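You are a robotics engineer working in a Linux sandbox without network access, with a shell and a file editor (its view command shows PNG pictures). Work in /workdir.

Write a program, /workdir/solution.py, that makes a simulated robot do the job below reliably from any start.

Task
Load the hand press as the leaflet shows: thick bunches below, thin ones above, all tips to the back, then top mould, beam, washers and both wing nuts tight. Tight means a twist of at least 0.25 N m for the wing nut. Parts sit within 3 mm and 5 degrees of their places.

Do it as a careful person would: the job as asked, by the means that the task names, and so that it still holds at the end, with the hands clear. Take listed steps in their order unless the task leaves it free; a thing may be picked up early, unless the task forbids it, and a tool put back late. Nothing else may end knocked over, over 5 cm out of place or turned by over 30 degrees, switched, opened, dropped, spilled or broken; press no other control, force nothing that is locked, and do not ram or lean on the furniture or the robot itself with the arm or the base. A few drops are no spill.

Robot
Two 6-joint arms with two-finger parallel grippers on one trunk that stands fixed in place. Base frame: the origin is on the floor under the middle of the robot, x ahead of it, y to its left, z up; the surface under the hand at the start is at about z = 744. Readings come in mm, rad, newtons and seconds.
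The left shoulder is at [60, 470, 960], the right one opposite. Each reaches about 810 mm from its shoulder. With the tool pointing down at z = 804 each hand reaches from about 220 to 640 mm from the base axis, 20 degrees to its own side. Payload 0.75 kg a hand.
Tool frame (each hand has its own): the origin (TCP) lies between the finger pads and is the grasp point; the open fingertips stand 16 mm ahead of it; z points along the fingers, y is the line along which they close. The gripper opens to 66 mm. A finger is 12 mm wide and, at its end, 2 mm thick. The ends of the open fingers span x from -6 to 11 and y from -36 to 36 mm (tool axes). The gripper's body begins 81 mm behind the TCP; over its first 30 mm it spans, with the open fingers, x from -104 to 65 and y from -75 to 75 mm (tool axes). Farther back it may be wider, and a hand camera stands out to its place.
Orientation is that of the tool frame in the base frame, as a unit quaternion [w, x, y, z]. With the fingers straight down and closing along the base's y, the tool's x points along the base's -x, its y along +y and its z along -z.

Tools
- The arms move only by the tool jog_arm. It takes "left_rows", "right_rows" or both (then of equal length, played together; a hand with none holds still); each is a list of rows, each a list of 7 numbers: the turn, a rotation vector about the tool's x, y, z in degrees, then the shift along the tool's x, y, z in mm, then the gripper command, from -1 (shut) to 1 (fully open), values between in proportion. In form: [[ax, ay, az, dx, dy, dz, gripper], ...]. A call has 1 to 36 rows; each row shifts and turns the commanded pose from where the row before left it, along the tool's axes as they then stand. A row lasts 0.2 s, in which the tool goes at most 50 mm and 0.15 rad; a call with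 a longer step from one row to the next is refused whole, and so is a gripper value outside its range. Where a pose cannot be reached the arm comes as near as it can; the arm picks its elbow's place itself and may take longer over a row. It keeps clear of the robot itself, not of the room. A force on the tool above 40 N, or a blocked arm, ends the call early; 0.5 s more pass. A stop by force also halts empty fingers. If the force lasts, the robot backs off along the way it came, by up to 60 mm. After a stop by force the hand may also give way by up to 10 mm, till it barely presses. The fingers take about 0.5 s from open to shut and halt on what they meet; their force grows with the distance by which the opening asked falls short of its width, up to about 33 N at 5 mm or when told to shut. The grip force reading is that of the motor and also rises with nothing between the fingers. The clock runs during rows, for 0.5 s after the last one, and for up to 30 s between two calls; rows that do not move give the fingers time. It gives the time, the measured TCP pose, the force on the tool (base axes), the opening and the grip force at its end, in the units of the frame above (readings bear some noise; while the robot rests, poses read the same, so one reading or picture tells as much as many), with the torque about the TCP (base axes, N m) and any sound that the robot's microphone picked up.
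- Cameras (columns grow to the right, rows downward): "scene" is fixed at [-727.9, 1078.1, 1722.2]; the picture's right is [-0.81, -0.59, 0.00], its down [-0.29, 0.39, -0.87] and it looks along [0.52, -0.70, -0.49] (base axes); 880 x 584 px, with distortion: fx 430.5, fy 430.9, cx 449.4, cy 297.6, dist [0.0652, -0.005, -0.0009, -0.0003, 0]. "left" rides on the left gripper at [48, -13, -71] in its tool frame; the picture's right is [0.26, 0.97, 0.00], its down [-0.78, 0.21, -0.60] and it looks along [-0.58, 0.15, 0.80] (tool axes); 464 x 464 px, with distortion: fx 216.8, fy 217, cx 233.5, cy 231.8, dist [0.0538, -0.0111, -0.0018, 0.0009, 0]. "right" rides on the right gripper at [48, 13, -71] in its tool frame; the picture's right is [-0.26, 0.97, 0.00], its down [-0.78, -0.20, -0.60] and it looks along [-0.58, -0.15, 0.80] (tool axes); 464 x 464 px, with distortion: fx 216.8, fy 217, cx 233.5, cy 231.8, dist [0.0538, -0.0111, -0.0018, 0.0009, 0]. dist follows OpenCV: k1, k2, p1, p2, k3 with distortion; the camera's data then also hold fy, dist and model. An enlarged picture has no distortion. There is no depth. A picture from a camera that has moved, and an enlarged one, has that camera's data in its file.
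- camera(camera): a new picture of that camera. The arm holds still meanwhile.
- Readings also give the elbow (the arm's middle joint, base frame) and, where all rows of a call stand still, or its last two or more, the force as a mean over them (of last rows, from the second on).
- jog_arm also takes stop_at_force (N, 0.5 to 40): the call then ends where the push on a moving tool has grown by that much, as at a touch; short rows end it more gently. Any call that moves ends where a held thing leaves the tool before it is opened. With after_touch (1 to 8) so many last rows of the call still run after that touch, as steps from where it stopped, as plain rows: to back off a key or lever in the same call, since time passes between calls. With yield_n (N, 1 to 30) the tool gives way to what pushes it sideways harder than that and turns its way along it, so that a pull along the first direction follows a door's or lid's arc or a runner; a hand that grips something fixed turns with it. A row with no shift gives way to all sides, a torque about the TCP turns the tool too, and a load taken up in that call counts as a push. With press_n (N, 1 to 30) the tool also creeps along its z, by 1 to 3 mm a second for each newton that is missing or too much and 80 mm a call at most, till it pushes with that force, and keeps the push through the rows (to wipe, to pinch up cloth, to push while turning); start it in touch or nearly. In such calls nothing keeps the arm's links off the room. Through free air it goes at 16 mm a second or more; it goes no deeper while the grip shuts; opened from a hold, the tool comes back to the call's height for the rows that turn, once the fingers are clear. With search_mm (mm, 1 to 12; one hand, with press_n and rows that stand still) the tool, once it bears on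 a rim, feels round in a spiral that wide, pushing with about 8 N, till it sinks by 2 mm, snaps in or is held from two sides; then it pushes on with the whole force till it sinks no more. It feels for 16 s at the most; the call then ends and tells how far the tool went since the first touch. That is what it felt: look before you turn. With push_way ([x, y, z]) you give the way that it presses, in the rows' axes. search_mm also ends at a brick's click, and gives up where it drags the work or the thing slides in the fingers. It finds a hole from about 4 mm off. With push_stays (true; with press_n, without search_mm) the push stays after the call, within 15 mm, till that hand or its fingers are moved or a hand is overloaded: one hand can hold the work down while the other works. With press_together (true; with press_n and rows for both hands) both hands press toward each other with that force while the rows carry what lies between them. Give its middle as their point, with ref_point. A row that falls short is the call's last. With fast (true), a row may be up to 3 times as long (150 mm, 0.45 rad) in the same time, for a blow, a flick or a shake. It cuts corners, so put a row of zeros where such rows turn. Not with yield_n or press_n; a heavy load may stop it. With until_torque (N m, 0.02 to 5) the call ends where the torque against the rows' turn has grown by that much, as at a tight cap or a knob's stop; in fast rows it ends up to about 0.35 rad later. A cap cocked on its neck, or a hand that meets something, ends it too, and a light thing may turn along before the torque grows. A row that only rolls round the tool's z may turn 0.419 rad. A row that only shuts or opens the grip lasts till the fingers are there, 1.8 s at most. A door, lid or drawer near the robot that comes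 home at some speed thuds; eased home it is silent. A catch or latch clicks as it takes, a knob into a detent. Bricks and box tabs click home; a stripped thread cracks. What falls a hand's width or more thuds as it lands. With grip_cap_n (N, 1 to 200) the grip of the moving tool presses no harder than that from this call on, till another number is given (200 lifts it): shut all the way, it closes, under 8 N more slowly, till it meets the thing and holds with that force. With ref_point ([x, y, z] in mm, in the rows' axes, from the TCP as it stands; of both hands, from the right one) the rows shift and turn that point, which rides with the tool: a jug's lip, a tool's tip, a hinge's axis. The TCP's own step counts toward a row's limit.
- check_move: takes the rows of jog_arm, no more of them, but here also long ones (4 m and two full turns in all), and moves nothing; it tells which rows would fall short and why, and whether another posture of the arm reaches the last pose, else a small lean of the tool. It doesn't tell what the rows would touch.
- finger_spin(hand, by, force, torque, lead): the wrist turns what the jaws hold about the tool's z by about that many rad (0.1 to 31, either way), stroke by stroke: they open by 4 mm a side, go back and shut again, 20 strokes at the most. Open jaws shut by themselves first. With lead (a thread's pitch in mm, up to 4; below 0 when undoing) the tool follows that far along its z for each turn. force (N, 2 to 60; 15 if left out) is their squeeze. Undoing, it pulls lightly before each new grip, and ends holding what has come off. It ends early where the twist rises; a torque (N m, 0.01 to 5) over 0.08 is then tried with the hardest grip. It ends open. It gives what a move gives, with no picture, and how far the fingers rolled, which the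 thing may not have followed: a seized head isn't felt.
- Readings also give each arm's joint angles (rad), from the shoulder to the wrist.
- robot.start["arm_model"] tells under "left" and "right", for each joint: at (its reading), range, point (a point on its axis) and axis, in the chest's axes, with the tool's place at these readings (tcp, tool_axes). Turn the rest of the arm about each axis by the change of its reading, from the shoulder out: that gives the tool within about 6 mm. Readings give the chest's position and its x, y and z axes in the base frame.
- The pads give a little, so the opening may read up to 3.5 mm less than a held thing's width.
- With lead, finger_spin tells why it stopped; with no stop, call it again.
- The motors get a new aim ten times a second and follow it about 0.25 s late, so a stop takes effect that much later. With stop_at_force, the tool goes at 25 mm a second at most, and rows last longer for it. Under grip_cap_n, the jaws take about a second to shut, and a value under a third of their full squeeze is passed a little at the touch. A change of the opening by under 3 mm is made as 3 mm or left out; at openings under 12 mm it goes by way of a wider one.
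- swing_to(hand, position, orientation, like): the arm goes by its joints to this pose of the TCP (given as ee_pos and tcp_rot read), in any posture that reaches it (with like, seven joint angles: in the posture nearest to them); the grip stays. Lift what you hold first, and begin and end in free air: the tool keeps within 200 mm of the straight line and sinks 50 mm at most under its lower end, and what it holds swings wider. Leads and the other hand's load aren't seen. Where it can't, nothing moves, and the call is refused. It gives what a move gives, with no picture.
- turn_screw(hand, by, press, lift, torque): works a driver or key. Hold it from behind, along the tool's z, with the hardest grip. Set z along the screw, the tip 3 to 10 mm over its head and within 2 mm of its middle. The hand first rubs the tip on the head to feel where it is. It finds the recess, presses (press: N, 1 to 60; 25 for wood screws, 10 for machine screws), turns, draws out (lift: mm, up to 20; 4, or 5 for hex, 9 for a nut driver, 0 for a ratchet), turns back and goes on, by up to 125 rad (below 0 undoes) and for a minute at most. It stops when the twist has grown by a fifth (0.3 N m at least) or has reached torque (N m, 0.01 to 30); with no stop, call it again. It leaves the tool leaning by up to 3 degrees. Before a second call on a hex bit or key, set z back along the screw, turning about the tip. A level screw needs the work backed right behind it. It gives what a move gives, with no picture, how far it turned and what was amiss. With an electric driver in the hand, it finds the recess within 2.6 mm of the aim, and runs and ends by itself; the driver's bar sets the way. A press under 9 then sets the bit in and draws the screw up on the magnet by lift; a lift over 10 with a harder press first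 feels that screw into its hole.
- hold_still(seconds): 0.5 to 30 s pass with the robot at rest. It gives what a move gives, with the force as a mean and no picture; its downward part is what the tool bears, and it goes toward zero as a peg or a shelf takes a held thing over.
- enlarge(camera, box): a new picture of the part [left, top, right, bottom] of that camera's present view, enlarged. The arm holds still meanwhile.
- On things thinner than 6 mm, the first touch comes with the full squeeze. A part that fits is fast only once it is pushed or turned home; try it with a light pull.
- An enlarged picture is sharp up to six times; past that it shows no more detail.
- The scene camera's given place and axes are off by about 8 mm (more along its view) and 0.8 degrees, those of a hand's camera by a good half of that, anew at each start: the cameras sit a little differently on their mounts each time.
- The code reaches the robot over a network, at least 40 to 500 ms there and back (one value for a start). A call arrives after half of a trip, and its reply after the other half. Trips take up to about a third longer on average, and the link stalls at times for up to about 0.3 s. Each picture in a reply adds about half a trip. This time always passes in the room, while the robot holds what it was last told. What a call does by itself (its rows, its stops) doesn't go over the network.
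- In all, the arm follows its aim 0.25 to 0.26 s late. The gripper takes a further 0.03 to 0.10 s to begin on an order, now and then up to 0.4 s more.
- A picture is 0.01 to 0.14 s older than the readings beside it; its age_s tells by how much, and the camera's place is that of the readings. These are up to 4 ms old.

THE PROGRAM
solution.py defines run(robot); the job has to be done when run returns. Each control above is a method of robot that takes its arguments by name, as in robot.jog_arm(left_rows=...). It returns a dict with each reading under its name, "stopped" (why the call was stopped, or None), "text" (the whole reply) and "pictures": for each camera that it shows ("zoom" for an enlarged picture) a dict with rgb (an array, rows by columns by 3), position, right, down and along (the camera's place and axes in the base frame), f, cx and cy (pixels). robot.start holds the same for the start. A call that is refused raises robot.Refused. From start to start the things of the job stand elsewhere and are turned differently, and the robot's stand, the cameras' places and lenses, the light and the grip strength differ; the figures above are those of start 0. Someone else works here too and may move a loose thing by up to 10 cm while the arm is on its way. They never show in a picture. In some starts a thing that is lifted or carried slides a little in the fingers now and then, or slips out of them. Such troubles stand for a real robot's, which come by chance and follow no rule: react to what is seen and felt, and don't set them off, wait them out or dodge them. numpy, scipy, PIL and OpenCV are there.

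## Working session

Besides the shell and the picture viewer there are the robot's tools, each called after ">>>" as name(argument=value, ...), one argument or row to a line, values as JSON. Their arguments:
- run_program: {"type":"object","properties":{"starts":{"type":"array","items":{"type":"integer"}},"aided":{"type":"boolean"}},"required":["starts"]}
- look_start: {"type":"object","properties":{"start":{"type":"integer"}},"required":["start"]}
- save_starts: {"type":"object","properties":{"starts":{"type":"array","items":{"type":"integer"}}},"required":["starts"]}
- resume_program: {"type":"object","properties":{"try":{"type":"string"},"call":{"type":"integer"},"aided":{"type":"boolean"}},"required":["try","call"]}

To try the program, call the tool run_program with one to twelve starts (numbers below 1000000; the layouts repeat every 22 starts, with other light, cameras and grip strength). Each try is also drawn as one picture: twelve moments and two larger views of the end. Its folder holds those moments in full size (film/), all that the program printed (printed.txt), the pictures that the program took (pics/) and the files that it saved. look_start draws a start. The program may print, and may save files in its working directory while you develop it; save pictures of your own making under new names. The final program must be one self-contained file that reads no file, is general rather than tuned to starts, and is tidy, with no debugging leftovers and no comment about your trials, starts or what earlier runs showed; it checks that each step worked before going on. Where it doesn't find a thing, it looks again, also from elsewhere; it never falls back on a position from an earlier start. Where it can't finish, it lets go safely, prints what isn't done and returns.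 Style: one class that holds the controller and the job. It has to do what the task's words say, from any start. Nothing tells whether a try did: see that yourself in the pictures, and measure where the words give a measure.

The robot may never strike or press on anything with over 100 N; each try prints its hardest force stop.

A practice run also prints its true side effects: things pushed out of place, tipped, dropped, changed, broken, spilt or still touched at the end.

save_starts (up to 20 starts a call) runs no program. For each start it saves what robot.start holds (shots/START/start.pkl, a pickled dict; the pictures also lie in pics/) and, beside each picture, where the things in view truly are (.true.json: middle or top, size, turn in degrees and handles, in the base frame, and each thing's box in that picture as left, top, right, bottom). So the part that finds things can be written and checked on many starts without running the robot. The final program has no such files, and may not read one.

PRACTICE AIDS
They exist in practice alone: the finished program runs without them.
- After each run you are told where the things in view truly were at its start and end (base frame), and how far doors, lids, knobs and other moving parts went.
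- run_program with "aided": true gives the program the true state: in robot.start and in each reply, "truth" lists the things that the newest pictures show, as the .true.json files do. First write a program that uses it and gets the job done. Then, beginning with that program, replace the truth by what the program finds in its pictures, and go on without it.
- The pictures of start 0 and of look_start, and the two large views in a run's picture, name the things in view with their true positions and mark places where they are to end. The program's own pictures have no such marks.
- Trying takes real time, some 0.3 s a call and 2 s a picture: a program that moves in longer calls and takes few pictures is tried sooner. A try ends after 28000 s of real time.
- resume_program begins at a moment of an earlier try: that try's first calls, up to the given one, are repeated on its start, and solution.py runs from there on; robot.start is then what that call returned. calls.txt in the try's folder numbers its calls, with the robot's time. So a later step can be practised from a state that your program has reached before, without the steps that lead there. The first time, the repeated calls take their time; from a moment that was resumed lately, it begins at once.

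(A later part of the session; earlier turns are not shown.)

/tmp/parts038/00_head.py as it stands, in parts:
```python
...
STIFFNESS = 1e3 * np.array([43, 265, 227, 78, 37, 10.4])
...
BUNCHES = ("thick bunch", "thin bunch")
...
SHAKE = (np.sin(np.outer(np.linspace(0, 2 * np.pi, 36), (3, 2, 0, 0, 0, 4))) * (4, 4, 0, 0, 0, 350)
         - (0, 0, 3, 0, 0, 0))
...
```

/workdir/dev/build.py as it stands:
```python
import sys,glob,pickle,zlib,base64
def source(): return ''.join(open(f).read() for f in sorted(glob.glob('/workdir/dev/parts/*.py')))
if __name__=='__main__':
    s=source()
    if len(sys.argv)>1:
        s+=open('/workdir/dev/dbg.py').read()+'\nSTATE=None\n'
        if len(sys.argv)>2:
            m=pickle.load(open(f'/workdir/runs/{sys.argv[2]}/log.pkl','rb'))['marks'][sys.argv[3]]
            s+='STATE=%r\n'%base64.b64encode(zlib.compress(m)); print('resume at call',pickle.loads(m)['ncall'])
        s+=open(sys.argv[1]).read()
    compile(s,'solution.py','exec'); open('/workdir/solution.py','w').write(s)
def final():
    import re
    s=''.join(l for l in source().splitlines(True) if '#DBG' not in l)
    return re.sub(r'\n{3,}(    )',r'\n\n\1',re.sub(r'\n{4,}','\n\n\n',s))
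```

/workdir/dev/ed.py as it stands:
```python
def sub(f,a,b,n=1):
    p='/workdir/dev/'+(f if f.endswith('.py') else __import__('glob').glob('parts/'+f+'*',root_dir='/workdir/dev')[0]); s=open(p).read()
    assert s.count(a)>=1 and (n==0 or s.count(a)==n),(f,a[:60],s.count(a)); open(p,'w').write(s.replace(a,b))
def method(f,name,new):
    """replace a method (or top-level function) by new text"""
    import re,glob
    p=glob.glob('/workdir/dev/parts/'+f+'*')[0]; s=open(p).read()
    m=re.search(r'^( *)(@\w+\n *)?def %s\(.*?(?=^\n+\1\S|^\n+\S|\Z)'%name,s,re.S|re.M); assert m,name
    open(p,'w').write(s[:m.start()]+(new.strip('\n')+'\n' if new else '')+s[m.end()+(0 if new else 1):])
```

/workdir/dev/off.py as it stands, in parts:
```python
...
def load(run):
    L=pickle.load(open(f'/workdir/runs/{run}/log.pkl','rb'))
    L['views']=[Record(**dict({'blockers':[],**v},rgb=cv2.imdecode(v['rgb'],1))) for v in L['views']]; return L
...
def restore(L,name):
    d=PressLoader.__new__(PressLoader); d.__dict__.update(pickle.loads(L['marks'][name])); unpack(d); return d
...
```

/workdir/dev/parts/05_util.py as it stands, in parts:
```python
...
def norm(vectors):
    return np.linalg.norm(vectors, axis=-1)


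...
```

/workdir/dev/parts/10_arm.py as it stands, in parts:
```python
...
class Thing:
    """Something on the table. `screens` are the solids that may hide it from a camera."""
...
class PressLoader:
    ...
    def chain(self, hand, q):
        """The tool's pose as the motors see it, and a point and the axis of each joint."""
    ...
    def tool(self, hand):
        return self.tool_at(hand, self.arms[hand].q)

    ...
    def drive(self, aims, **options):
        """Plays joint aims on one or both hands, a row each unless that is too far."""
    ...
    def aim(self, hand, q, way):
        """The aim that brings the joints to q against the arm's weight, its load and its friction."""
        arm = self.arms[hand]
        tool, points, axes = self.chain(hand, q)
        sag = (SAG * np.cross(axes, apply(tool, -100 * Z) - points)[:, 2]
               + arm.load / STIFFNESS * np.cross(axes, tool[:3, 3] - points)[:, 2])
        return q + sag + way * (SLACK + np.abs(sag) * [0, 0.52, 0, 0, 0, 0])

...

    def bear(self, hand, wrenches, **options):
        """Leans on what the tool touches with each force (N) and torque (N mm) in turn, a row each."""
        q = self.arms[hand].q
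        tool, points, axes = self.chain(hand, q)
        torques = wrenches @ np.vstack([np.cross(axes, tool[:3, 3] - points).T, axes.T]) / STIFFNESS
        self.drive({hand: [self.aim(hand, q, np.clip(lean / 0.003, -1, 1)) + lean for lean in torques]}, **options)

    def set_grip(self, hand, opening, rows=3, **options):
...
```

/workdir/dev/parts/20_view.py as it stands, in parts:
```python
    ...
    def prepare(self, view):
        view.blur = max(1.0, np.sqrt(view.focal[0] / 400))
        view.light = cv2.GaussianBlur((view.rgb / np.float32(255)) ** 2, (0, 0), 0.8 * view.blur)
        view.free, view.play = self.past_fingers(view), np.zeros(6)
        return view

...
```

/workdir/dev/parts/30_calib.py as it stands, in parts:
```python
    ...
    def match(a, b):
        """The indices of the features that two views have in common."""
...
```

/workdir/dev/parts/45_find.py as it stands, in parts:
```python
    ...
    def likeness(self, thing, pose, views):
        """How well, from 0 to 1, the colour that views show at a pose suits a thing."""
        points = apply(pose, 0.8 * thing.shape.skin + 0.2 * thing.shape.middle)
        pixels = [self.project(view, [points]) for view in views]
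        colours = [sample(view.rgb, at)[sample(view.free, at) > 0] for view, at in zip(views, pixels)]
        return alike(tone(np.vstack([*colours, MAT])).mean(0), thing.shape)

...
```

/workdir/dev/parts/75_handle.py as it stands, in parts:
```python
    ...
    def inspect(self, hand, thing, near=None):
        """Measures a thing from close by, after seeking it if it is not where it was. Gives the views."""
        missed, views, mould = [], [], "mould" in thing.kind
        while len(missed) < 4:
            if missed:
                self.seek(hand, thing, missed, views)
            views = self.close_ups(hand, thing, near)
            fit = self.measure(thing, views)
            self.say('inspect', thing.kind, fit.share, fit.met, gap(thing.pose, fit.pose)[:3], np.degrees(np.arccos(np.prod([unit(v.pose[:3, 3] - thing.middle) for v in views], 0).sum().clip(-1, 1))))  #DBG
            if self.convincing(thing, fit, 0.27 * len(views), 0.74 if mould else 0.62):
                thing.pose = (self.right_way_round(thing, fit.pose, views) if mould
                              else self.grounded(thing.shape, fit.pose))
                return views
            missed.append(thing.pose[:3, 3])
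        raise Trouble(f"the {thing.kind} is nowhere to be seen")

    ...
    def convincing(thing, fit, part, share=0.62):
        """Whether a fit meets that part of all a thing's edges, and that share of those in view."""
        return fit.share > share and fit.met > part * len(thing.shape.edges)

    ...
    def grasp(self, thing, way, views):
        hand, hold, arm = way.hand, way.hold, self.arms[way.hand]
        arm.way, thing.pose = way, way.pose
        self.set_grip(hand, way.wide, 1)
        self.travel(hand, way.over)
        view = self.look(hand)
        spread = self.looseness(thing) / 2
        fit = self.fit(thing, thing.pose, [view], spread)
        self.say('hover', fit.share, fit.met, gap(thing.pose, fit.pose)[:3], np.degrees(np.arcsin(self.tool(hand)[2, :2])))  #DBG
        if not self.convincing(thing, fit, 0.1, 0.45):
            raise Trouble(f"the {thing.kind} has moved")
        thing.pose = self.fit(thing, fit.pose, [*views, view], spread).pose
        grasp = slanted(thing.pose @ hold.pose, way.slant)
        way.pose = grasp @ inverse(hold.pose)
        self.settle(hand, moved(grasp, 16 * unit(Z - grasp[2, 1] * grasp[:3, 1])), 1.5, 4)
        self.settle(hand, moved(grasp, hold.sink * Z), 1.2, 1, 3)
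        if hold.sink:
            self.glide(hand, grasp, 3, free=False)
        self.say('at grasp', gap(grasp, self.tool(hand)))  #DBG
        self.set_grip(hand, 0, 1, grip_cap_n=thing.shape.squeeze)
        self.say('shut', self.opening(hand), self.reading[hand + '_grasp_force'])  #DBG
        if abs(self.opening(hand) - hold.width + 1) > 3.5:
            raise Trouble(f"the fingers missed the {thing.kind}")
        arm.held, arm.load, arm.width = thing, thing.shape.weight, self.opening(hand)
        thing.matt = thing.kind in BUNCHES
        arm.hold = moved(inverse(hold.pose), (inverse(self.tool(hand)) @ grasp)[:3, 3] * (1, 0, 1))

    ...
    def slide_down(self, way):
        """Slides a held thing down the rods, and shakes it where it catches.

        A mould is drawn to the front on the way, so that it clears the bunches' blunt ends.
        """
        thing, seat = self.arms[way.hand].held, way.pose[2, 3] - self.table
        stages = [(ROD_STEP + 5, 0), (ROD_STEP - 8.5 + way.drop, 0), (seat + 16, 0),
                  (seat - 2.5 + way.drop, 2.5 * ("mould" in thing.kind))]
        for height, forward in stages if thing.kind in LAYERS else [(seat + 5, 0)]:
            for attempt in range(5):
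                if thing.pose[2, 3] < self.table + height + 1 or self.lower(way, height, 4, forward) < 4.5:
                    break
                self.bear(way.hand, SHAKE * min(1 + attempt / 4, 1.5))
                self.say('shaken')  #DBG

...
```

View /tmp/m.png

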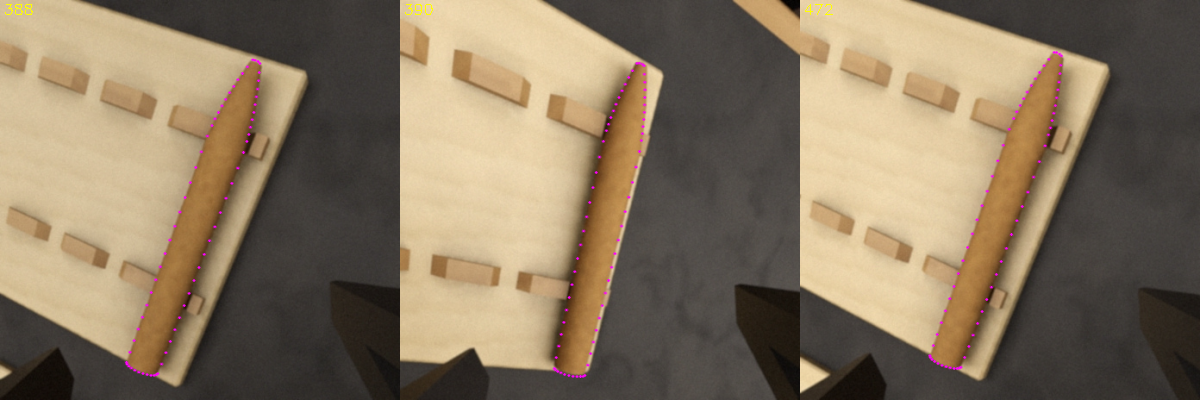

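```bash
cd /workdir/dev; cat > q8.py <<'EOF'
from off import *
import re
from multiprocessing import Pool
for run,n,k in (('046_start35',583,1.5),('046_start37',604,1.75),('051_start45',323,1.25)):
    L=pickle.load(open(f'/workdir/runs/{run}/log.pkl','rb')); d=restore(L,'0'); q=[e for e in L['log'] if e['n']==n][0]['q']['left']
    T,p,a=d.chain('left',q); J=np.vstack([np.cross(a,T[:3,3]-p).T,a.T]); t=SHAKE*k@J/STIFFNESS; print(run,np.abs(t).max(0).round(3).tolist(),norm((t@J.T)[:,:3]).max().round())
def one(run):
    want={}
    for l in open(f'/workdir/runs/{run}/log.txt'):
        m=re.match(r'\[(\d+) \S+\] inspect (\w+ bunch) (\S+) (\d+)',l)
        if m and .3<float(m[3])<.66: want[int(m[1])]=(m[2],float(m[3]))
    if not want: return ''
    L=load(run); V={v.n:v for v in L['views']}; d=restore(L,'0'); out=[]
    for ns,k,p in L['fits']:
        if ns[-1] in want: out.append('%d%s %.2f/%.2f'%(ns[-1],k[3],want[ns[-1]][1],d.likeness(Thing(k,p),p,[d.prepare(V[n]) for n in ns])))
    return run[:3]+run[9:]+': '+'; '.join(out[:7])
with Pool(2) as p:
    for o in p.map(one,[f.split('/')[3] for r in ('046','049','051') for f in sorted(glob.glob(f'/workdir/runs/{r}*'))],1):
        if o: print(o)
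EOF
./py q8.py
```

```text
046_start35 [0.126, 0.014, 0.016, 0.017, 0.041, 0.033] 85.0
046_start37 [0.131, 0.014, 0.021, 0.017, 0.047, 0.039] 84.0
051_start45 [0.111, 0.013, 0.014, 0.014, 0.044, 0.017] 82.0
04623: 346n 0.60/0.81; 352n 0.64/0.84
04624: 365n 0.63/0.94; 382n 0.64/0.89; 426n 0.59/0.84; 434n 0.65/0.87; 552n 0.65/0.92
04631: 267n 0.65/0.95; 294n 0.65/0.97; 321n 0.62/0.94; 327n 0.64/0.94
04634: 336n 0.65/0.87
04635: 391n 0.63/0.69
04636: 352n 0.65/0.95
04637: 81c 0.64/0.83; 395n 0.64/0.93; 533n 0.61/0.89
04641: 486n 0.65/0.90
04922: 503n 0.65/0.80; 649n 0.60/0.78; 655n 0.60/0.78; 694n 0.37/0.88; 700n 0.48/0.96
04930: 554n 0.62/0.69
04938: 297n 0.64/0.86; 327n 0.63/0.86; 424n 0.32/0.76
04939: 440n 0.63/0.95
04957: 386n 0.65/0.93; 475n 0.65/0.91; 548n 0.62/0.91; 554n 0.65/0.91
05143: 273n 0.61/0.91; 280n 0.59/0.92; 318n 0.57/0.87; 357n 0.57/0.88; 363n 0.65/0.88; 390n 0.58/0.88; 396n 0.60/0.89
05144: 175c 0.53/0.83; 182c 0.43/0.86
05146: 549n 0.63/0.94
05151: 373n 0.63/0.81; 431n 0.63/0.82
05159: 209c 0.32/0.15
05163: 110c 0.58/0.70; 116c 0.65/0.77; 305n 0.65/0.94; 392n 0.60/0.93; 398n 0.56/0.91; 437n 0.37/0.77; 447n 0.33/0.78
```

```bash
cd /workdir/dev; python3 - <<'EOF'
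from ed import *
sub('75','''            if self.convincing(thing, fit, 0.27 * len(views), 0.74 if mould else 0.62):''','''            share = 0.58 - 0.04 * len(missed) if thing.kind in BUNCHES else 0.74 if mould else 0.62
            if self.convincing(thing, fit, 0.27 * len(views), share):''')
sub('75','self.convincing(thing, fit, 0.1, 0.45)','self.convincing(thing, fit, 0.06, 0.45)')
sub('75','SHAKE * min(1 + attempt / 4, 1.5)','SHAKE * (1 + attempt / 4)')
sub('10','''        torques = wrenches @ np.vstack([np.cross(axes, tool[:3, 3] - points).T, axes.T]) / STIFFNESS
        self.drive({hand: [self.aim(hand, q, np.clip(lean / 0.003, -1, 1)) + lean for lean in torques]}, **options)''',
'''        torques = wrenches @ np.vstack([np.cross(axes, tool[:3, 3] - points).T, axes.T])
        leans = np.clip(torques / STIFFNESS, -0.1, 0.1)
        self.drive({hand: [self.aim(hand, q, np.clip(lean / 0.003, -1, 1)) + lean for lean in leans]})''')
sub('10','def bear(self, hand, wrenches, **options):','def bear(self, hand, wrenches):')
EOF
grep -n "bear(" parts/*.py | cut -c1-110; for r in 051_start63 049_start22; do ./lg $r "^\[" | grep -B4 -A5 "no hand can look" | cut -c1-100; done;  ./lg 051_start47 "^\[" | grep -B2 -A3 "no hand can" | cut -c1-100
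```

```text
parts/10_arm.py:257:    def bear(self, hand, wrenches):
parts/75_handle.py:216:                self.bear(way.hand, SHAKE * (1 + attempt / 4))
[386] SEAT thin bunch 1.05 58 0.81 [0.9 -2.2 0.6 3.1 -10.1 -0.5]
[386] MARK 8
[392] inspect thin bunch 0.6 83 [-0.62 -0.36 0.08] 51.9
[398] inspect thin bunch 0.56 78 [-0.2 -0.02 0.01] 51.51
[430] TROUBLE no hand can look at the thin bunch
[437] inspect thin bunch 0.37 42 [-16.4 5.81 4.1] 43.72
[447] inspect thin bunch 0.33 37 [-16.56 5.75 4.19] 43.51
[485] inspect thin bunch 0.87 100 [-1.08 0.05 0.25] 25.88
[485] plan right 42.29 True [0 -19.9 14.08] [376 -362 752.1 -88.7 -1.9 2.3]
[489] hover 0.77 34 [-0.01 -0.08 0.54] [-41.84 -0.39]
[642] SEAT thin bunch 0.95 61 0.74 [0.1 -1 -0.2 14.9 7.8 0.9]
[642] MARK 12
[649] inspect thin bunch 0.6 79 [0.21 0.46 -0.55] 51.39
[655] inspect thin bunch 0.6 80 [0.06 0.05 -0.52] 51.25
[688] TROUBLE no hand can look at the thin bunch
[694] inspect thin bunch 0.37 42 [16.2 1.7 2.68] 27.68
[700] inspect thin bunch 0.48 57 [24.2 -2.26 -8.28] 34.24
[737] inspect thin bunch 0.66 90 [-0.71 -2.18 -0.01] 27.5
[737] plan right 39.33 True [0 -20.49 13.54] [334.7 -255 754.1 178.8 10.4 -0.3]
[742] hover 0.95 39 [0.8 0.78 -1.09] [-49.01 -0.74]
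[483] MARK 12
[489] inspect thin bunch 0.96 134 [0.73 0.19 -0.25] 20.96
[489] TROUBLE no hand can bring the thin bunch to its place
[493] inspect thin bunch 0.96 133 [0.16 -0.11 -0.65] 22.5
[493] plan right 183.54 False [0 2.99 15.6] [186.7 -339.7 739.8 173 36.8 -4.9]
[496] hover 0.82 18 [-0.45 0.05 -0.34] [-5.88 -32.1]
```

```bash
cd /workdir/dev && ls; wc -l parts/*; cat build.py
```

```text
V5.pkl
a1.py
a2.py
a3.py
a4.py
a5.py
a6.py
a7.py
a8.py
a9.py
b1.py
b2.py
b3.py
b4.py
base0.py
build.py
c1.py
c10.py
c11.py
c12.py
c13.py
c14.py
c15.py
c16.py
c17.py
c18.py
c19.py
c2.py
c20.py
c21.py
c22.py
c3.py
c4.py
c5.py
c6.py
c7.py
c8.py
c9.py
cal0_0.5.npy
cal0_0.npy
dbg.py
dry.py
e.py
e1.py
e2.py
e3.py
ed.py
f1.py
fl.py
h1.py
h2.py
k1.py
k2.py
k3.py
kin0.py
lg
log.txt
lr
m1.py
m2.py
m3.py
m4.py
m5.py
meas.py
n1.py
n2.py
n3.py
n4.py
n5.py
off.py
ov.py
p1.py
p2.py
p3.py
p4.py
p5.py
p6.py
p7.py
parts
plot.py
prof.py
py
q1.py
q2.py
q3.py
q4.py
q5.py
q6.py
q7.py
q8.py
r1.py
r2.py
s1.py
s2.py
s3.py
s4.py
s5.py
sfm.py
sfm_004_start0.pkl
sfm_004_start6.pkl
t1.py
t10.py
t11.py
t12.py
t13.py
t14.py
t15.py
t16.py
t17.py
t18.py
t19.py
t2.py
t20.py
t21.py
t22.py
t3.py
t4.py
t5.py
t6.py
t7.py
t8.py
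t9.py
tr
tw
v1.py
vw.py
w1
w1.py
w2.py
wt.py
    90 parts/00_head.py
   144 parts/05_util.py
   263 parts/07_shapes.py
   269 parts/10_arm.py
    86 parts/20_view.py
   120 parts/30_calib.py
   138 parts/40_fit.py
   185 parts/45_find.py
   190 parts/50_plan.py
    54 parts/60_survey.py
   129 parts/70_grasp.py
   268 parts/75_handle.py
   165 parts/80_screw.py
   114 parts/90_job.py
  2215 total
import sys,glob,pickle,zlib,base64
def source(): return ''.join(open(f).read() for f in sorted(glob.glob('/workdir/dev/parts/*.py')))
if __name__=='__main__':
    s=source()
    if len(sys.argv)>1:
        s+=open('/workdir/dev/dbg.py').read()+'\nSTATE=None\n'
        if len(sys.argv)>2:
            m=pickle.load(open(f'/workdir/runs/{sys.argv[2]}/log.pkl','rb'))['marks'][sys.argv[3]]
            s+='STATE=%r\n'%base64.b64encode(zlib.compress(m)); print('resume at call',pickle.loads(m)['ncall'])
        s+=open(sys.argv[1]).read()
    compile(s,'solution.py','exec'); open('/workdir/solution.py','w').write(s)
def final():
    import re
    s=''.join(l for l in source().splitlines(True) if '#DBG' not in l)
    return re.sub(r'\n{3,}(    )',r'\n\n\1',re.sub(r'\n{4,}','\n\n\n',s))
```

```bash
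cd /workdir/dev && python3 -c "import build; open('/workdir/solution.py','w').write(build.final())" && cd .. && python3 -m py_compile solution.py && wc solution.py && grep -nE "say\(|mark\(|DBG|open\(|pickle|print\(" solution.py; awk 'length>120' solution.py | wc -l; python3 -m pyflakes solution.py; sed -n 1,520p solution.py
```

```text
  2186  14462 117192 solution.py
2175:            print("The press is loaded and both wing nuts are tight.")
2178:            print(f"Stopped: {trouble}. Not done: {undone}tightening the wing nuts.")
2182:            print(f"The hands are not clear: {trouble}.")
0
"""Loads a cigar hand press with two camera-guided arms.

Lengths are in mm and angles in rad. A pose is a 4 x 4 matrix in the base frame.
"""
from collections import Counter
from functools import cache
from itertools import combinations, islice, product
from types import SimpleNamespace as Record

import cv2
import numpy as np
from scipy.linalg import block_diag
from scipy.sparse import coo_matrix
from scipy.sparse.csgraph import connected_components, dijkstra
from scipy.spatial import ConvexHull
from scipy.spatial.transform import Rotation

HANDS = ("left", "right")
SIDE = {"left": 1, "right": -1}
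OTHER = {"left": "right", "right": "left"}
X, Y, Z = np.eye(3)
DOWN = np.diag([-1.0, 1.0, -1.0])

# The arm: link lengths, and each joint's stiffness, sag per mm of lever, and friction band.
JOINTS = [0, 1, 3, 4, 5, 6]
UPPER_ARM = np.array([59.55, 0.0, 300.0])
FOREARM = 300.0
WRIST = 199.744
STIFFNESS = 1e3 * np.array([43, 265, 227, 78, 37, 10.4])
SAG = 1e-5 * np.array([0, 4.3, 3.1, 9, 2.7, 0])
SLACK = 1e-3 * np.array([1.8, 2.0, 6.8, 1.7, 2.7, 1.7])
SPARE = np.array([0.03, 0.004, 0.03, 0.03, 0.02, 0.03])
ARM_WEIGHT = 15.0
SHOULDER_TORQUE = 10900.0
OPEN = 66.0
PICTURE = 464

# What is calibrated for each arm, with its likely size: joint offsets (6), the camera's shift
# and turn on its mount (6), and the shift and tilt of the arm's base (5).
ARM_SPREAD = np.array([0.02, 0.01, 0.01, 0.06, 0.03, 0.05] + [4.0] * 3 + [0.008] * 3
                      + [4.0] * 3 + [0.005] * 2)
VIEW_SPREAD = np.array([0.3] * 3 + [0.001] * 3)
RANGE_SPREAD = 0.012

ROUGH = (6, 6, 8, 0.005, 0.005, 0.03)
ASKEW = (5, 5, 5, 0.06, 0.06, 0.03)
THREADED = (1, 1, 5, 0.025, 0.025, 0.006)
PERCHED = (1.5, 1.5, 4, 0.15, 0.15, 0.2)

# The press and its parts, in their own axes: x from rod to rod, y to the back, z up from the foot.
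LAYERS = ("middle mould", "press", "top mould", "beam")
FLAT = (*LAYERS, "leaflet", "board", "rack")
BUNCHES = ("thick bunch", "thin bunch")
SMALL = {"thin bunch": 6, "thick bunch": 6, "washer": 2, "wing nut": 2}
HOVER = 36.0
REGRASP = 14.0
CRAMP = 4.5
BITE = 2.0
BENCH = (625, 316)
REACH = ((120, -760), (900, 800))
HUBS = ((380, 0), (430, 330), (330, -80))
PATIENCE = 9
TOLERANCE = 3.0
USUAL_TABLE = 740.0
ROD_X = (-131.0, 131.0)
ROD_TOP = 131.0
ROD_STEP = 104.0
RODS = np.array([(x, 0, z) for x in ROD_X for z in np.arange(ROD_TOP - 5, 30, -6)])
NUT_SEAT = 118.5
TIGHT = 0.95
LEAD = 1.5 / (2 * np.pi)
RIB_X = (-85.0, 0.0, 85.0)
GROOVE = 35.0
GROOVE_X = GROOVE * (np.arange(6) - 2.5)

# The leaflet's steps: what goes in, at which places along the press, and at what height.
STEPS = [("thick bunch", GROOVE_X, 35.5), ("middle mould", [0], 36), ("thin bunch", GROOVE_X, 61.5),
         ("top mould", [0], 62), ("beam", [0], 96), ("washer", ROD_X, 116), ("wing nut", ROD_X, 127.5)]

# Where the left hand looks round from; the right hand mirrors it. Place, heading, lean and roll.
SURVEY = [(430, 170, 1000, -25, 40, 165), (400, 200, 985, -30, 15, 95), (330, 330, 1000, -20, 0, 20),
          (380, 470, 985, 0, 15, -70), (480, 520, 1000, 0, 36, -165), (620, 450, 975, -10, 55, -150),
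          (470, 330, 975, -70, 65, -160), (330, 380, 990, 40, 50, -120), (330, 400, 1000, -20, 30, 135),
          (540, 330, 1000, -10, 50, 160)]

# Forces and torques, a row each, that shake a part over the step below the rods' threads.
SHAKE = (np.sin(np.outer(np.linspace(0, 2 * np.pi, 36), (3, 2, 0, 0, 0, 4))) * (4, 4, 0, 0, 0, 350)
         - (0, 0, 3, 0, 0, 0))

PARKED = np.array([-0.1, -0.3, 2.0, 0, 1.3, 0])

def rot_x(a):
    c, s = np.cos(a), np.sin(a)
    return np.array([[1, 0, 0], [0, c, -s], [0, s, c]])


def rot_y(a):
    c, s = np.cos(a), np.sin(a)
    return np.array([[c, 0, s], [0, 1, 0], [-s, 0, c]])


def rot_z(a):
    c, s = np.cos(a), np.sin(a)
    return np.array([[c, -s, 0], [s, c, 0], [0, 0, 1]])


def rot(vector):
    """The rotation matrix of a rotation vector."""
    return cv2.Rodrigues(np.array(vector, float))[0]


def rotvec(matrix):
    return Rotation.from_matrix(matrix[:3, :3]).as_rotvec()


def frame(position=(0, 0, 0), rotation=np.eye(3)):
    pose = np.eye(4)
    pose[:3, :3] = rotation
    pose[:3, 3] = position
    return pose


def inverse(pose):
    return frame(-pose[:3, 3] @ pose[:3, :3], pose[:3, :3].T)


def apply(pose, points):
    return np.asarray(points, float) @ pose[:3, :3].T + pose[:3, 3]


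def moved(pose, shift=(0, 0, 0), turn=(0, 0, 0)):
    """The pose shifted, and turned about its own origin, both in base axes."""
    return frame(pose[:3, 3] + shift, rot(turn) @ pose[:3, :3])


def gap(start, goal):
    """The shift and the turn that `moved` needs to get from one pose to another."""
    return np.r_[goal[:3, 3] - start[:3, 3], rotvec(goal[:3, :3] @ start[:3, :3].T)]


def blend(start, goal, share):
    step = gap(start, goal) * share
    return moved(start, step[:3], step[3:])


def norm(vectors):
    return np.linalg.norm(vectors, axis=-1)


def unit(vectors):
    vectors = np.asarray(vectors, float)
    return vectors / (norm(vectors)[..., None] + 1e-12)


def skew(vectors):
    """The cross-product matrix of each vector."""
    return np.cross(np.eye(3), np.asarray(vectors)[..., None, :])


def lever(arm):
    """Carries a small shift and turn about one point over to a point that lies `arm` from it."""
    return np.block([[np.eye(3), -skew(arm)], [np.zeros((3, 3)), np.eye(3)]])


def leeway(spread, pose=np.eye(4)):
    """The likely shifts and turns of something, given along a pose's axes, as columns in base axes."""
    return block_diag(pose[:3, :3], pose[:3, :3]) * spread


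def wrap(angle, period=2 * np.pi):
    return (angle + period / 2) % period - period / 2


def heading(vector):
    return np.arctan2(vector[1], vector[0])


def level(pose, height):
    """The pose set flat at a height."""
    return frame([*pose[:2, 3], height], rot_z(heading(pose[:3, 0])))


def slanted(tools, angle):
    """Poses of the tool, turned about the upright through its fingertips."""
    turned = frame(rotation=rot_z(angle)) @ tools
    turned[..., 3] += (tools - turned) @ (0, 0, 8, 1)
    return turned


def leading(flags):
    """How many flags are set before the first that is not."""
    return int(np.argmin([*flags, False]))


def smooth(path):
    """Which steps of a joint path are within reach and free of jumps."""
    return np.abs(np.diff(path, axis=0)).max(1) < 0.5


def totals(index, values, count=None):
    """The sum of the values that share each index."""
    sums = np.zeros((count or index.max() + 1, *values.shape[1:]))
    np.add.at(sums, index, values)
    return sums


def grid(low, high, step, height):
    """Places on a level, with x along the columns and y along the rows."""
    xs, ys = (np.arange(low[k], high[k], step, dtype=float) for k in (0, 1))
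    return np.stack(np.broadcast_arrays(xs, ys[:, None], height), -1)


def sample(image, pixels, mode=cv2.INTER_LINEAR):
    return cv2.remap(image, np.asarray(pixels, np.float32), None, mode)


def tone(colours):
    return np.log(np.add(colours, 8, dtype=np.float32))


def alike(tones, shape):
    """How near, from 0 to 1, tones are to a shape's colour. Hue counts more than warmth or brightness."""
    odds = (tones - tone(shape.colour)) @ np.array([[-16, 32, -16], [6, 0, -6], [0, 4, 0]]).T
    return np.exp(-np.sum(odds ** 2, -1) / (10 if shape.matt else 25))


def pointing(bearing, lean, roll):
    """The tool pointing down, leaned out towards a bearing, and rolled about itself."""
    return rot_z(bearing) @ rot_y(-lean) @ DOWN @ rot_z(roll)


LOOKS = np.array([frame(rotation=pointing(*np.radians([bearing, lean, roll]))) for lean in range(0, 61, 15)
                  for bearing in range(0, 360 if lean else 1, 30) for roll in range(0, 360, 30)])

# A thing's edges are samples, each a row of: point, tangent, the wall that hangs from the edge,
# and a radius (for the outline of a round body, whose point lies on its axis).

def polygon(corners, height, wall, spacing=10.0):
    """The edges of a level face. Counter-clockwise for a solid, clockwise for a hollow."""
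    corners, rows = np.array(corners, float), []
    for a, b in zip(corners, np.roll(corners, -1, 0)):
        count = max(1, int(norm(b - a) / spacing))
        rows += [[*(a + (b - a) * (k + 1) / (count + 1)), height, *unit(b - a), 0, 0, 0, -wall, 0]
                 for k in range(count)]
    return np.array(rows)


def rectangle(x, half_x, half_y, height, wall):
    return polygon([[x - half_x, -half_y], [x + half_x, -half_y], [x + half_x, half_y],
                    [x - half_x, half_y]], height, wall)


def circle(x, radius, height, wall, count=12):
    """The rim of a level disc or, with a negative radius, of a hole."""
    return np.array([[x + abs(radius) * np.cos(a), radius * np.sin(a), height, -np.sin(a),
                      np.sign(radius) * np.cos(a), 0, 0, 0, -wall, 0]
                     for a in np.arange(count) * 2 * np.pi / count])


def flanks(x, heights, radii):
    """Both outlines of an upright round body."""
    radii = np.broadcast_to(radii, len(heights))
    return np.array([[x, 0, z, 0, 0, side, 0, 0, 0, r] for z, r in zip(heights, radii)
                     for side in (1, -1)])


def eared_board(ear, height):
    half = np.array([[-111, -75], [111, -75], [111, -20], [ear, -20], [ear, 20], [111, 20]])
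    return polygon([*half, *-half], height, height)


def holes(height):
    return np.vstack([circle(x, -5.5, height, height) for x in ROD_X])


def grooves(half, height):
    return np.vstack([polygon([[x - half, -66], [x - half, 43], [x - 0.86 * half, 52], [x - 3, 66],
                               [x + 3, 66], [x + 0.86 * half, 52], [x + half, 43], [x + half, -66]],
                              height, 12) for x in GROOVE_X])


def wings():
    """The outlines of both faces of a wing nut's wings."""
    upright = rot_x(np.pi / 2)
    right, left = np.array(WING), np.array(WING[::-1]) * [-1, 1]
    face = np.vstack([polygon(corners, 1.75, 3.5, 2.5) for corners in (right, left)])
    face = face[np.abs(face[:, 0]) > 11]
    return np.vstack([face @ block_diag(*[turn.T] * 3, 1) for turn in (upright, rot_z(np.pi) @ upright)])


def solid(corners, planes=None):
    """A convex solid: its corners, the planes of its faces, and the box round it."""
    corners = np.array(corners, float)
    if planes is None:
        planes = np.unique(ConvexHull(corners).equations.round(5), axis=0)
    return Record(corners=corners, planes=planes, bounds=np.concatenate([corners.min(0), -corners.max(0)]))


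def placed(solids, pose):
    back = inverse(pose)
    return [solid(apply(pose, s.corners), s.planes @ back) for s in solids]


def distance(body, points):
    """How far points lie outside a solid; a little less than that near its edges."""
    return (body.planes[:, :3] @ np.atleast_2d(points).T + body.planes[:, 3:]).max(0)


def block(low, high):
    return solid(list(product(*zip(low, high))))


def box(x, half_x, half_y, top):
    return block((x - half_x, -half_y, 0), (x + half_x, half_y, top))


def lathe(x, profile, count=12):
    """An upright round solid, from its heights and radii."""
    return solid([[x + r * np.cos(a), r * np.sin(a), z] for z, r in profile
                  for a in np.arange(count) * 2 * np.pi / count])


def skin(solids, spacing):
    """Points that cover the faces of some solids."""
    points = []
    for body in solids:
        points.append(body.corners)
        for triangle in body.corners[ConvexHull(body.corners).simplices]:
            count = int(2 * norm(np.ptp(triangle, axis=0)) / spacing) + 1
            shares = [(i, j, count - i - j) for i in range(count + 1) for j in range(count + 1 - i)]
            points.append(np.array(shares) @ triangle / count)
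    points = np.vstack(points)
    return points[np.unique(points // spacing, axis=0, return_index=True)[1]]


def ridges(solids, spacing):
    """Points along the edges of some solids."""
    points = []
    for body in solids:
        faces = np.abs(body.corners @ body.planes[:, :3].T + body.planes[:, 3]) < 0.01
        points += [np.linspace(a, b, 2 + int(norm(b - a) / spacing))[1:-1]
                   for (a, at_a), (b, at_b) in combinations(zip(body.corners, faces), 2) if np.sum(at_a & at_b) > 1]
    return np.vstack(points)


# The gripper in the tool's frame: the finger on the +y side when shut, and the body behind it.
FINGER = solid([[x, y, z] for z, xs, ys in [(16, (-1, 10), (0, 2.5)), (-52, (-25, 25), (7, 28)),
                                            (-75, (-25, 24), (9, 31))] for x in xs for y in ys])
PALM = [block((-22, -75, -112), (22, 75, -78)), block((-104, -22, -135), (-22, 22, -88)),
        block((22, -28, -112), (65, 28, -78)), block((-35, -38, -235), (35, 38, -112))]
FINGER_SKIN = np.vstack([skin([FINGER], 9), ridges([FINGER], 4), *(p for p in skin([FINGER], 3) if p[2] > 2)])
PALM_SKIN = np.vstack([skin(PALM[:3], 14), ridges(PALM[:3], 5), skin(PALM[3:], 30)])
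PAD = np.array([(x, 0, 16 - back) for back in np.arange(0, 45, 0.5) for x in np.arange(-15, 20, 0.5)
                if -1 - 0.3 * back <= x <= 10 + 0.2 * back])
FOREARM_SOLID = block((-40, -40, -40), (40, 40, FOREARM))
PLATFORM = block((-200, -612, 745), (172, 612, 848))


def pinches(yaws, low, face, width, wide, place=(0, 0), cost=0.0, sink=0.0, most=63, step=7,
            rest=np.eye(4), firm=True):
    """Holds at every lean, as poses of the tool in a thing's frame.

    The fingers close across `place`, along y turned by each yaw, from `wide` to `width`. They
    reach down to the height `low` and touch the thing between the two heights of `face`. Their
    last `sink` mm go into a hollow or press on the ground. All this is for the thing at `rest`.
    Only a `firm` hold will do for putting the thing into the press.
    """
    holds = []
    for lean in np.radians(np.arange(-most, most + 1, step)):
        turn = rot_y(-lean) @ DOWN
        pad = PAD @ turn.T
        rise = low - pad[:, 2].min()
        touch = pad[(pad[:, 2] + rise >= face[0]) & (pad[:, 2] + rise <= face[1])]
        tool = frame((-touch[:, 0].mean(), 0, rise), turn)
        holds += [Record(pose=inverse(rest) @ frame((*place, 0)) @ about @ tool, width=width, wide=wide,
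                         sink=sink, cost=cost + lean ** 2, firm=firm) for about in turns(Z, yaws)]
    return holds


def turns(axis, degrees):
    return np.array([frame(rotation=rot(axis * angle)) for angle in np.radians(degrees)])


def shape(edges, solids, spacing=9.0, holds=(), holes=(), **traits):
    """A kind of thing. Its traits are these:

    twins: the turns that leave it looking the same
    loose, slide: how far it may be off where it lies, and in the fingers
    weight, squeeze, drop: its weight and the grip on it (N), and how far it may fall into its place
    tilts: the tilts at which it can be laid down
    patches: the coloured rectangles that a large thing shows from above
    colour, tint, spot: a small thing's colour, the mix of red, green and blue that brings it out,
        and its radius and half length
    matt: whether only its outline shows
    rests, lies_on: the poses in which a small thing may be found, and what it may lie on
    """
    usual = dict(twins=[np.eye(4)], loose=(4, 4, 1, 0.005, 0.005, 0.02), slide=(3, 0.7, 2, 0.02, 0.1, 0.02),
                 drop=0, tilts=(0,), matt=False)
    holds = [hold for hold in holds
             if min(distance(body, apply(hold.pose, PALM_SKIN)).min() for body in solids) > 5]
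    points = skin(solids, spacing)
    return Record(edges=np.vstack(edges), solids=solids, skin=points, holds=holds, holes=np.outer(holes, X),
                  middle=(points.min(0) + points.max(0)) / 2, size=norm(np.ptp(points, axis=0)) / 2,
                  **{**usual, **traits})


def bunch(radius, colour, tint):
    """A bunch about its middle, with its tip towards +y."""
    heights, laid = np.r_[-60:38:6, 40:64:2.5], rot_x(-np.pi / 2)
    profile = np.array([(-65, 1), (34, 1), (42, 0.92), (50, 0.75), (58, 0.5), (65, 0.2)]) * (1, radius)
    edges = np.vstack([flanks(0, heights, np.interp(heights, *zip(*profile))),
                       circle(0, -radius, -65, -100, 24), circle(0, 0.2 * radius, 65, 10, 8)])
    holds = [hold for y in (0, -17, 17, -34, 34, 43, -50)
             for hold in pinches((90, -90), -4.5, (-1, 1), 2 * radius, 2 * radius + 8, (0, y), abs(y / 17) ** 3)]
    holds += pinches((90, -90), -1.5, (-1, 1), 2 * radius, 2 * radius + 8, cost=60, sink=2)
    return shape([edges @ block_diag(*[laid.T] * 3, 1)], placed([lathe(0, profile)], frame(rotation=laid)), 5, holds,
                 twins=turns(Y, range(0, 360, 10)), loose=(4, 4, 3, 0.07, 0.07, 0.06), weight=0.2, squeeze=5, drop=10,
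                 colour=colour, tint=tint, spot=(radius, 63), matt=True, rests=frame(radius * Z) @ turns(Z, (0, 180)),
                 lies_on=("rack", "board", "press", "middle mould"))


MAT, PALE, ORANGE = (75, 73, 71), (230, 218, 180), (220, 175, 125)
BROWN, RED, GREEN, WHITE = (130, 88, 68), (175, 60, 58), (58, 90, 72), (215, 212, 208)
WING = [(9, 2), (16, 4.2), (25, 14.5), (24.8, 20), (21.5, 24), (15.5, 23.3), (8, 12)]
ON_EDGE = turns(X, (27.8, -27.8)) @ frame(-10 * Z)
ON_SIDE = frame((0, 10, 19), rot_x(np.pi / 2))
LYING = frame((0, 12, 10.5), rot_x(1.93))

# A nut on its rod is gripped across its body or, to turn it a little farther, by its nearer wing.
NUT_GRIPS = pinches([0], 2, (10, 20), 19, OPEN, most=70, step=2)
WING_GRIPS = [Record(pose=frame((-13.5 * np.sign(lean), 0, 13), pointing(0, lean, 0)) @ frame((-4.5, 0, -16)),
                     cost=lean ** 2) for lean in np.radians(np.r_[-70:-29:2, 30:71:2])]

SHAPES = {
    "leaflet": shape(
        [rectangle(0, 218, 155, 0, 1) @ block_diag(*[rot_x(-np.pi / 3)] * 3, 1) + np.r_[0, 17.5, 134, [0] * 7]],
        [solid([[x, y, z] for x in (-218, 218) for y, z in ((-60, 0), (95, 270), (160, 0))])], 40,
        patches=[(0, 218, 60, WHITE)]),
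    "rack": shape([rectangle(0, 109, 70, 8, 8)],
                  [box(0, 109, 70, 8), *(block((-106, y - 4, 0), (106, y + 4, 15)) for y in (-34, 34))], 20,
                  patches=[(0, 109, 70, PALE)]),
    "board": shape([rectangle(0, 125, 30, 8, 8)], [box(0, 125, 30, 8)], 20, patches=[(0, 125, 30, PALE)]),
    "press": shape(
        [rectangle(0, 111, 75, 36, 24), grooves(10.75, 36),
         *(flanks(x, np.arange(40, 101, 5), 5) for x in ROD_X), *(circle(x, 4, ROD_TOP, 3, 20) for x in ROD_X)],
        [box(0, 162, 85, 12), box(0, 111, 75, 36),
         *(lathe(x, [(0, 5), (ROD_TOP - 3, 5), (ROD_TOP, 4)]) for x in ROD_X)],
        patches=[(0, 162, 85, GREEN), (0, 111, 75, PALE)]),
    "middle mould": shape(
        [eared_board(172, 26), holes(26), grooves(8.7, 26)], [box(0, 111, 75, 26), box(0, 172, 20, 26)],
        holds=pinches((90, -90), 18, (19, 23), 17.2, 32, sink=10)
        + [hold for x in GROOVE_X[1:5]
           for hold in pinches((90, -90), 18, (19, 23), 52.2, OPEN, (x, 0), abs(x) / 2, 10)],
        holes=ROD_X, weight=4.7, squeeze=200, patches=[(0, 172, 20, ORANGE), (0, 111, 75, ORANGE)]),
    "top mould": shape(
        [eared_board(150, 18), holes(18), *(rectangle(x, 12.7, 67.5, 34, 16) for x in RIB_X)],
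        [box(0, 111, 75, 18), box(0, 150, 20, 18), *(box(x, 12.7, 67.5, 34) for x in RIB_X)],
        holds=[hold for x, y in ((0, 0), (0, -25), (0, 25), (-85, 0), (85, 0))
               for hold in pinches((90, -90), 21, (21, 34), 25.5, 42, (x, y), abs(x) / 4 + abs(y) / 8)],
        holes=ROD_X, weight=4.7, squeeze=200,
        patches=[(0, 150, 20, PALE), (0, 111, 75, PALE), *((x, 12.7, 67.5, BROWN) for x in RIB_X)]),
    "beam": shape(
        [rectangle(0, 150, 19, 20, 20), holes(20)], [box(0, 150, 19, 20)],
        holds=[hold for x in range(-90, 91, 10)
               for hold in pinches([0], 5, (0, 20), 38, 54, (x, 0), abs(x) / 25 + (x / 65) ** 10)]
        + [hold for x, rest in product((-50, -40, -30, 30, 40, 50), ON_EDGE)
           for hold in pinches([0], -7, (-1, 1), 43, 57, (x, 0), 6, most=35, rest=rest)]
        + [hold for x in (-40, 0, 40)
           for hold in pinches((0, 180), 26, (26, 38), 20, 50, (x, 0), abs(x) / 9, most=42, rest=ON_SIDE, firm=False)],
        holes=ROD_X, twins=turns(Z, (0, 180)), weight=1.5, squeeze=200, drop=6, tilts=(0, 0.92),
        patches=[(0, 150, 19, RED)]),
    "beam on its side": shape([rectangle(0, 150, 10, 38, 38)], [box(0, 150, 10, 38)]),
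    "washer": shape(
        [circle(0, 15, 2.5, 2.5, 32), circle(0, -5.3, 2.5, 2.5, 16)], [lathe(0, [(0, 15), (2.5, 15)], 16)], 4,
        holds=pinches([0], -3, (-1, 2), 29, 40, sink=4, most=49), holes=[0], twins=turns(Z, range(0, 360, 10)),
        loose=(4, 4, 3, 0.03, 0.03, 0.001), slide=(2, 0.5, 2, 0.02, 0.3, 0.02), weight=0.1, squeeze=200,
        colour=(222, 216, 212), tint=(-3, -3, 7), spot=(15, 15), matt=True,
        rests=[frame(), frame(8 * Z)], lies_on=(*LAYERS, "rack", "board")),
    "wing nut": shape(
        [wings(), circle(0, 8.5, 12, 12, 20), circle(0, -5, 12, 12, 16), circle(0, -10.5, 0, -12, 20),
         circle(0, 5, 0, -12, 16), flanks(0, [2, 4, 6, 8, 10], [10.2, 9.8, 9.5, 9.2, 8.8])],
        [lathe(0, [(0, 10.5), (12, 8.5)], 16),
         *(solid([[side * x, y, z] for x, z in WING for y in (-2, 2)]) for side in (1, -1))], 4,
        holds=pinches([0], 2.5, (2, 12), 20, 34) + pinches([90], 11, (14.5, 20), 50, 62, cost=15, firm=False)
        + [hold for dip in (0, -5, 5) for hold in pinches(
            (90, -90), -2 - abs(dip), (1 - abs(dip), 5), 50, 62, (0, -4), 20 + abs(dip), 5, 49,
            rest=frame(rotation=rot_y(dip / 25)) @ LYING, firm=False)],
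        holes=[0], twins=turns(Z, (0, 180)), loose=(4, 4, 4, 0.2, 0.2, 0.15), weight=0.3, squeeze=200,
        tilts=(0, 0.45, 1.93), colour=(122, 96, 52), tint=(-4, 9, -5), spot=(10, 27),
        rests=[turn @ rest for turn in turns(Z, (68, 90, 112, -79, -101)) for rest in (
            frame(), frame(rotation=rot_x(0.45)), frame(rotation=rot_y(0.35)), LYING)],
        lies_on=(*LAYERS, "rack", "board", "washer")),
    "thick bunch": bunch(10.0, (102, 75, 55), (5, -5, 0)),
    "thin bunch": bunch(8.0, (173, 133, 77), (0, 3.5, -3.5)),
}


class Trouble(Exception):
    """A step did not work."""


class Thing:
    """Something on the table. `screens` are the solids that may hide it from a camera."""

    def __init__(self, kind, pose):
        self.kind, self.shape, self.pose = kind, SHAPES[kind], pose
        self.screens, self.matt, self.done = [], self.shape.matt, False

    @property
    def middle(self):
        return apply(self.pose, self.shape.middle)


class PressLoader:
    """The controller for both arms and the job of loading the press."""

    def __init__(self, robot):
        self.robot = robot
        self.reading = dict(robot.start)
        self.arms = {}
python3.13: No module named pyflakes
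```

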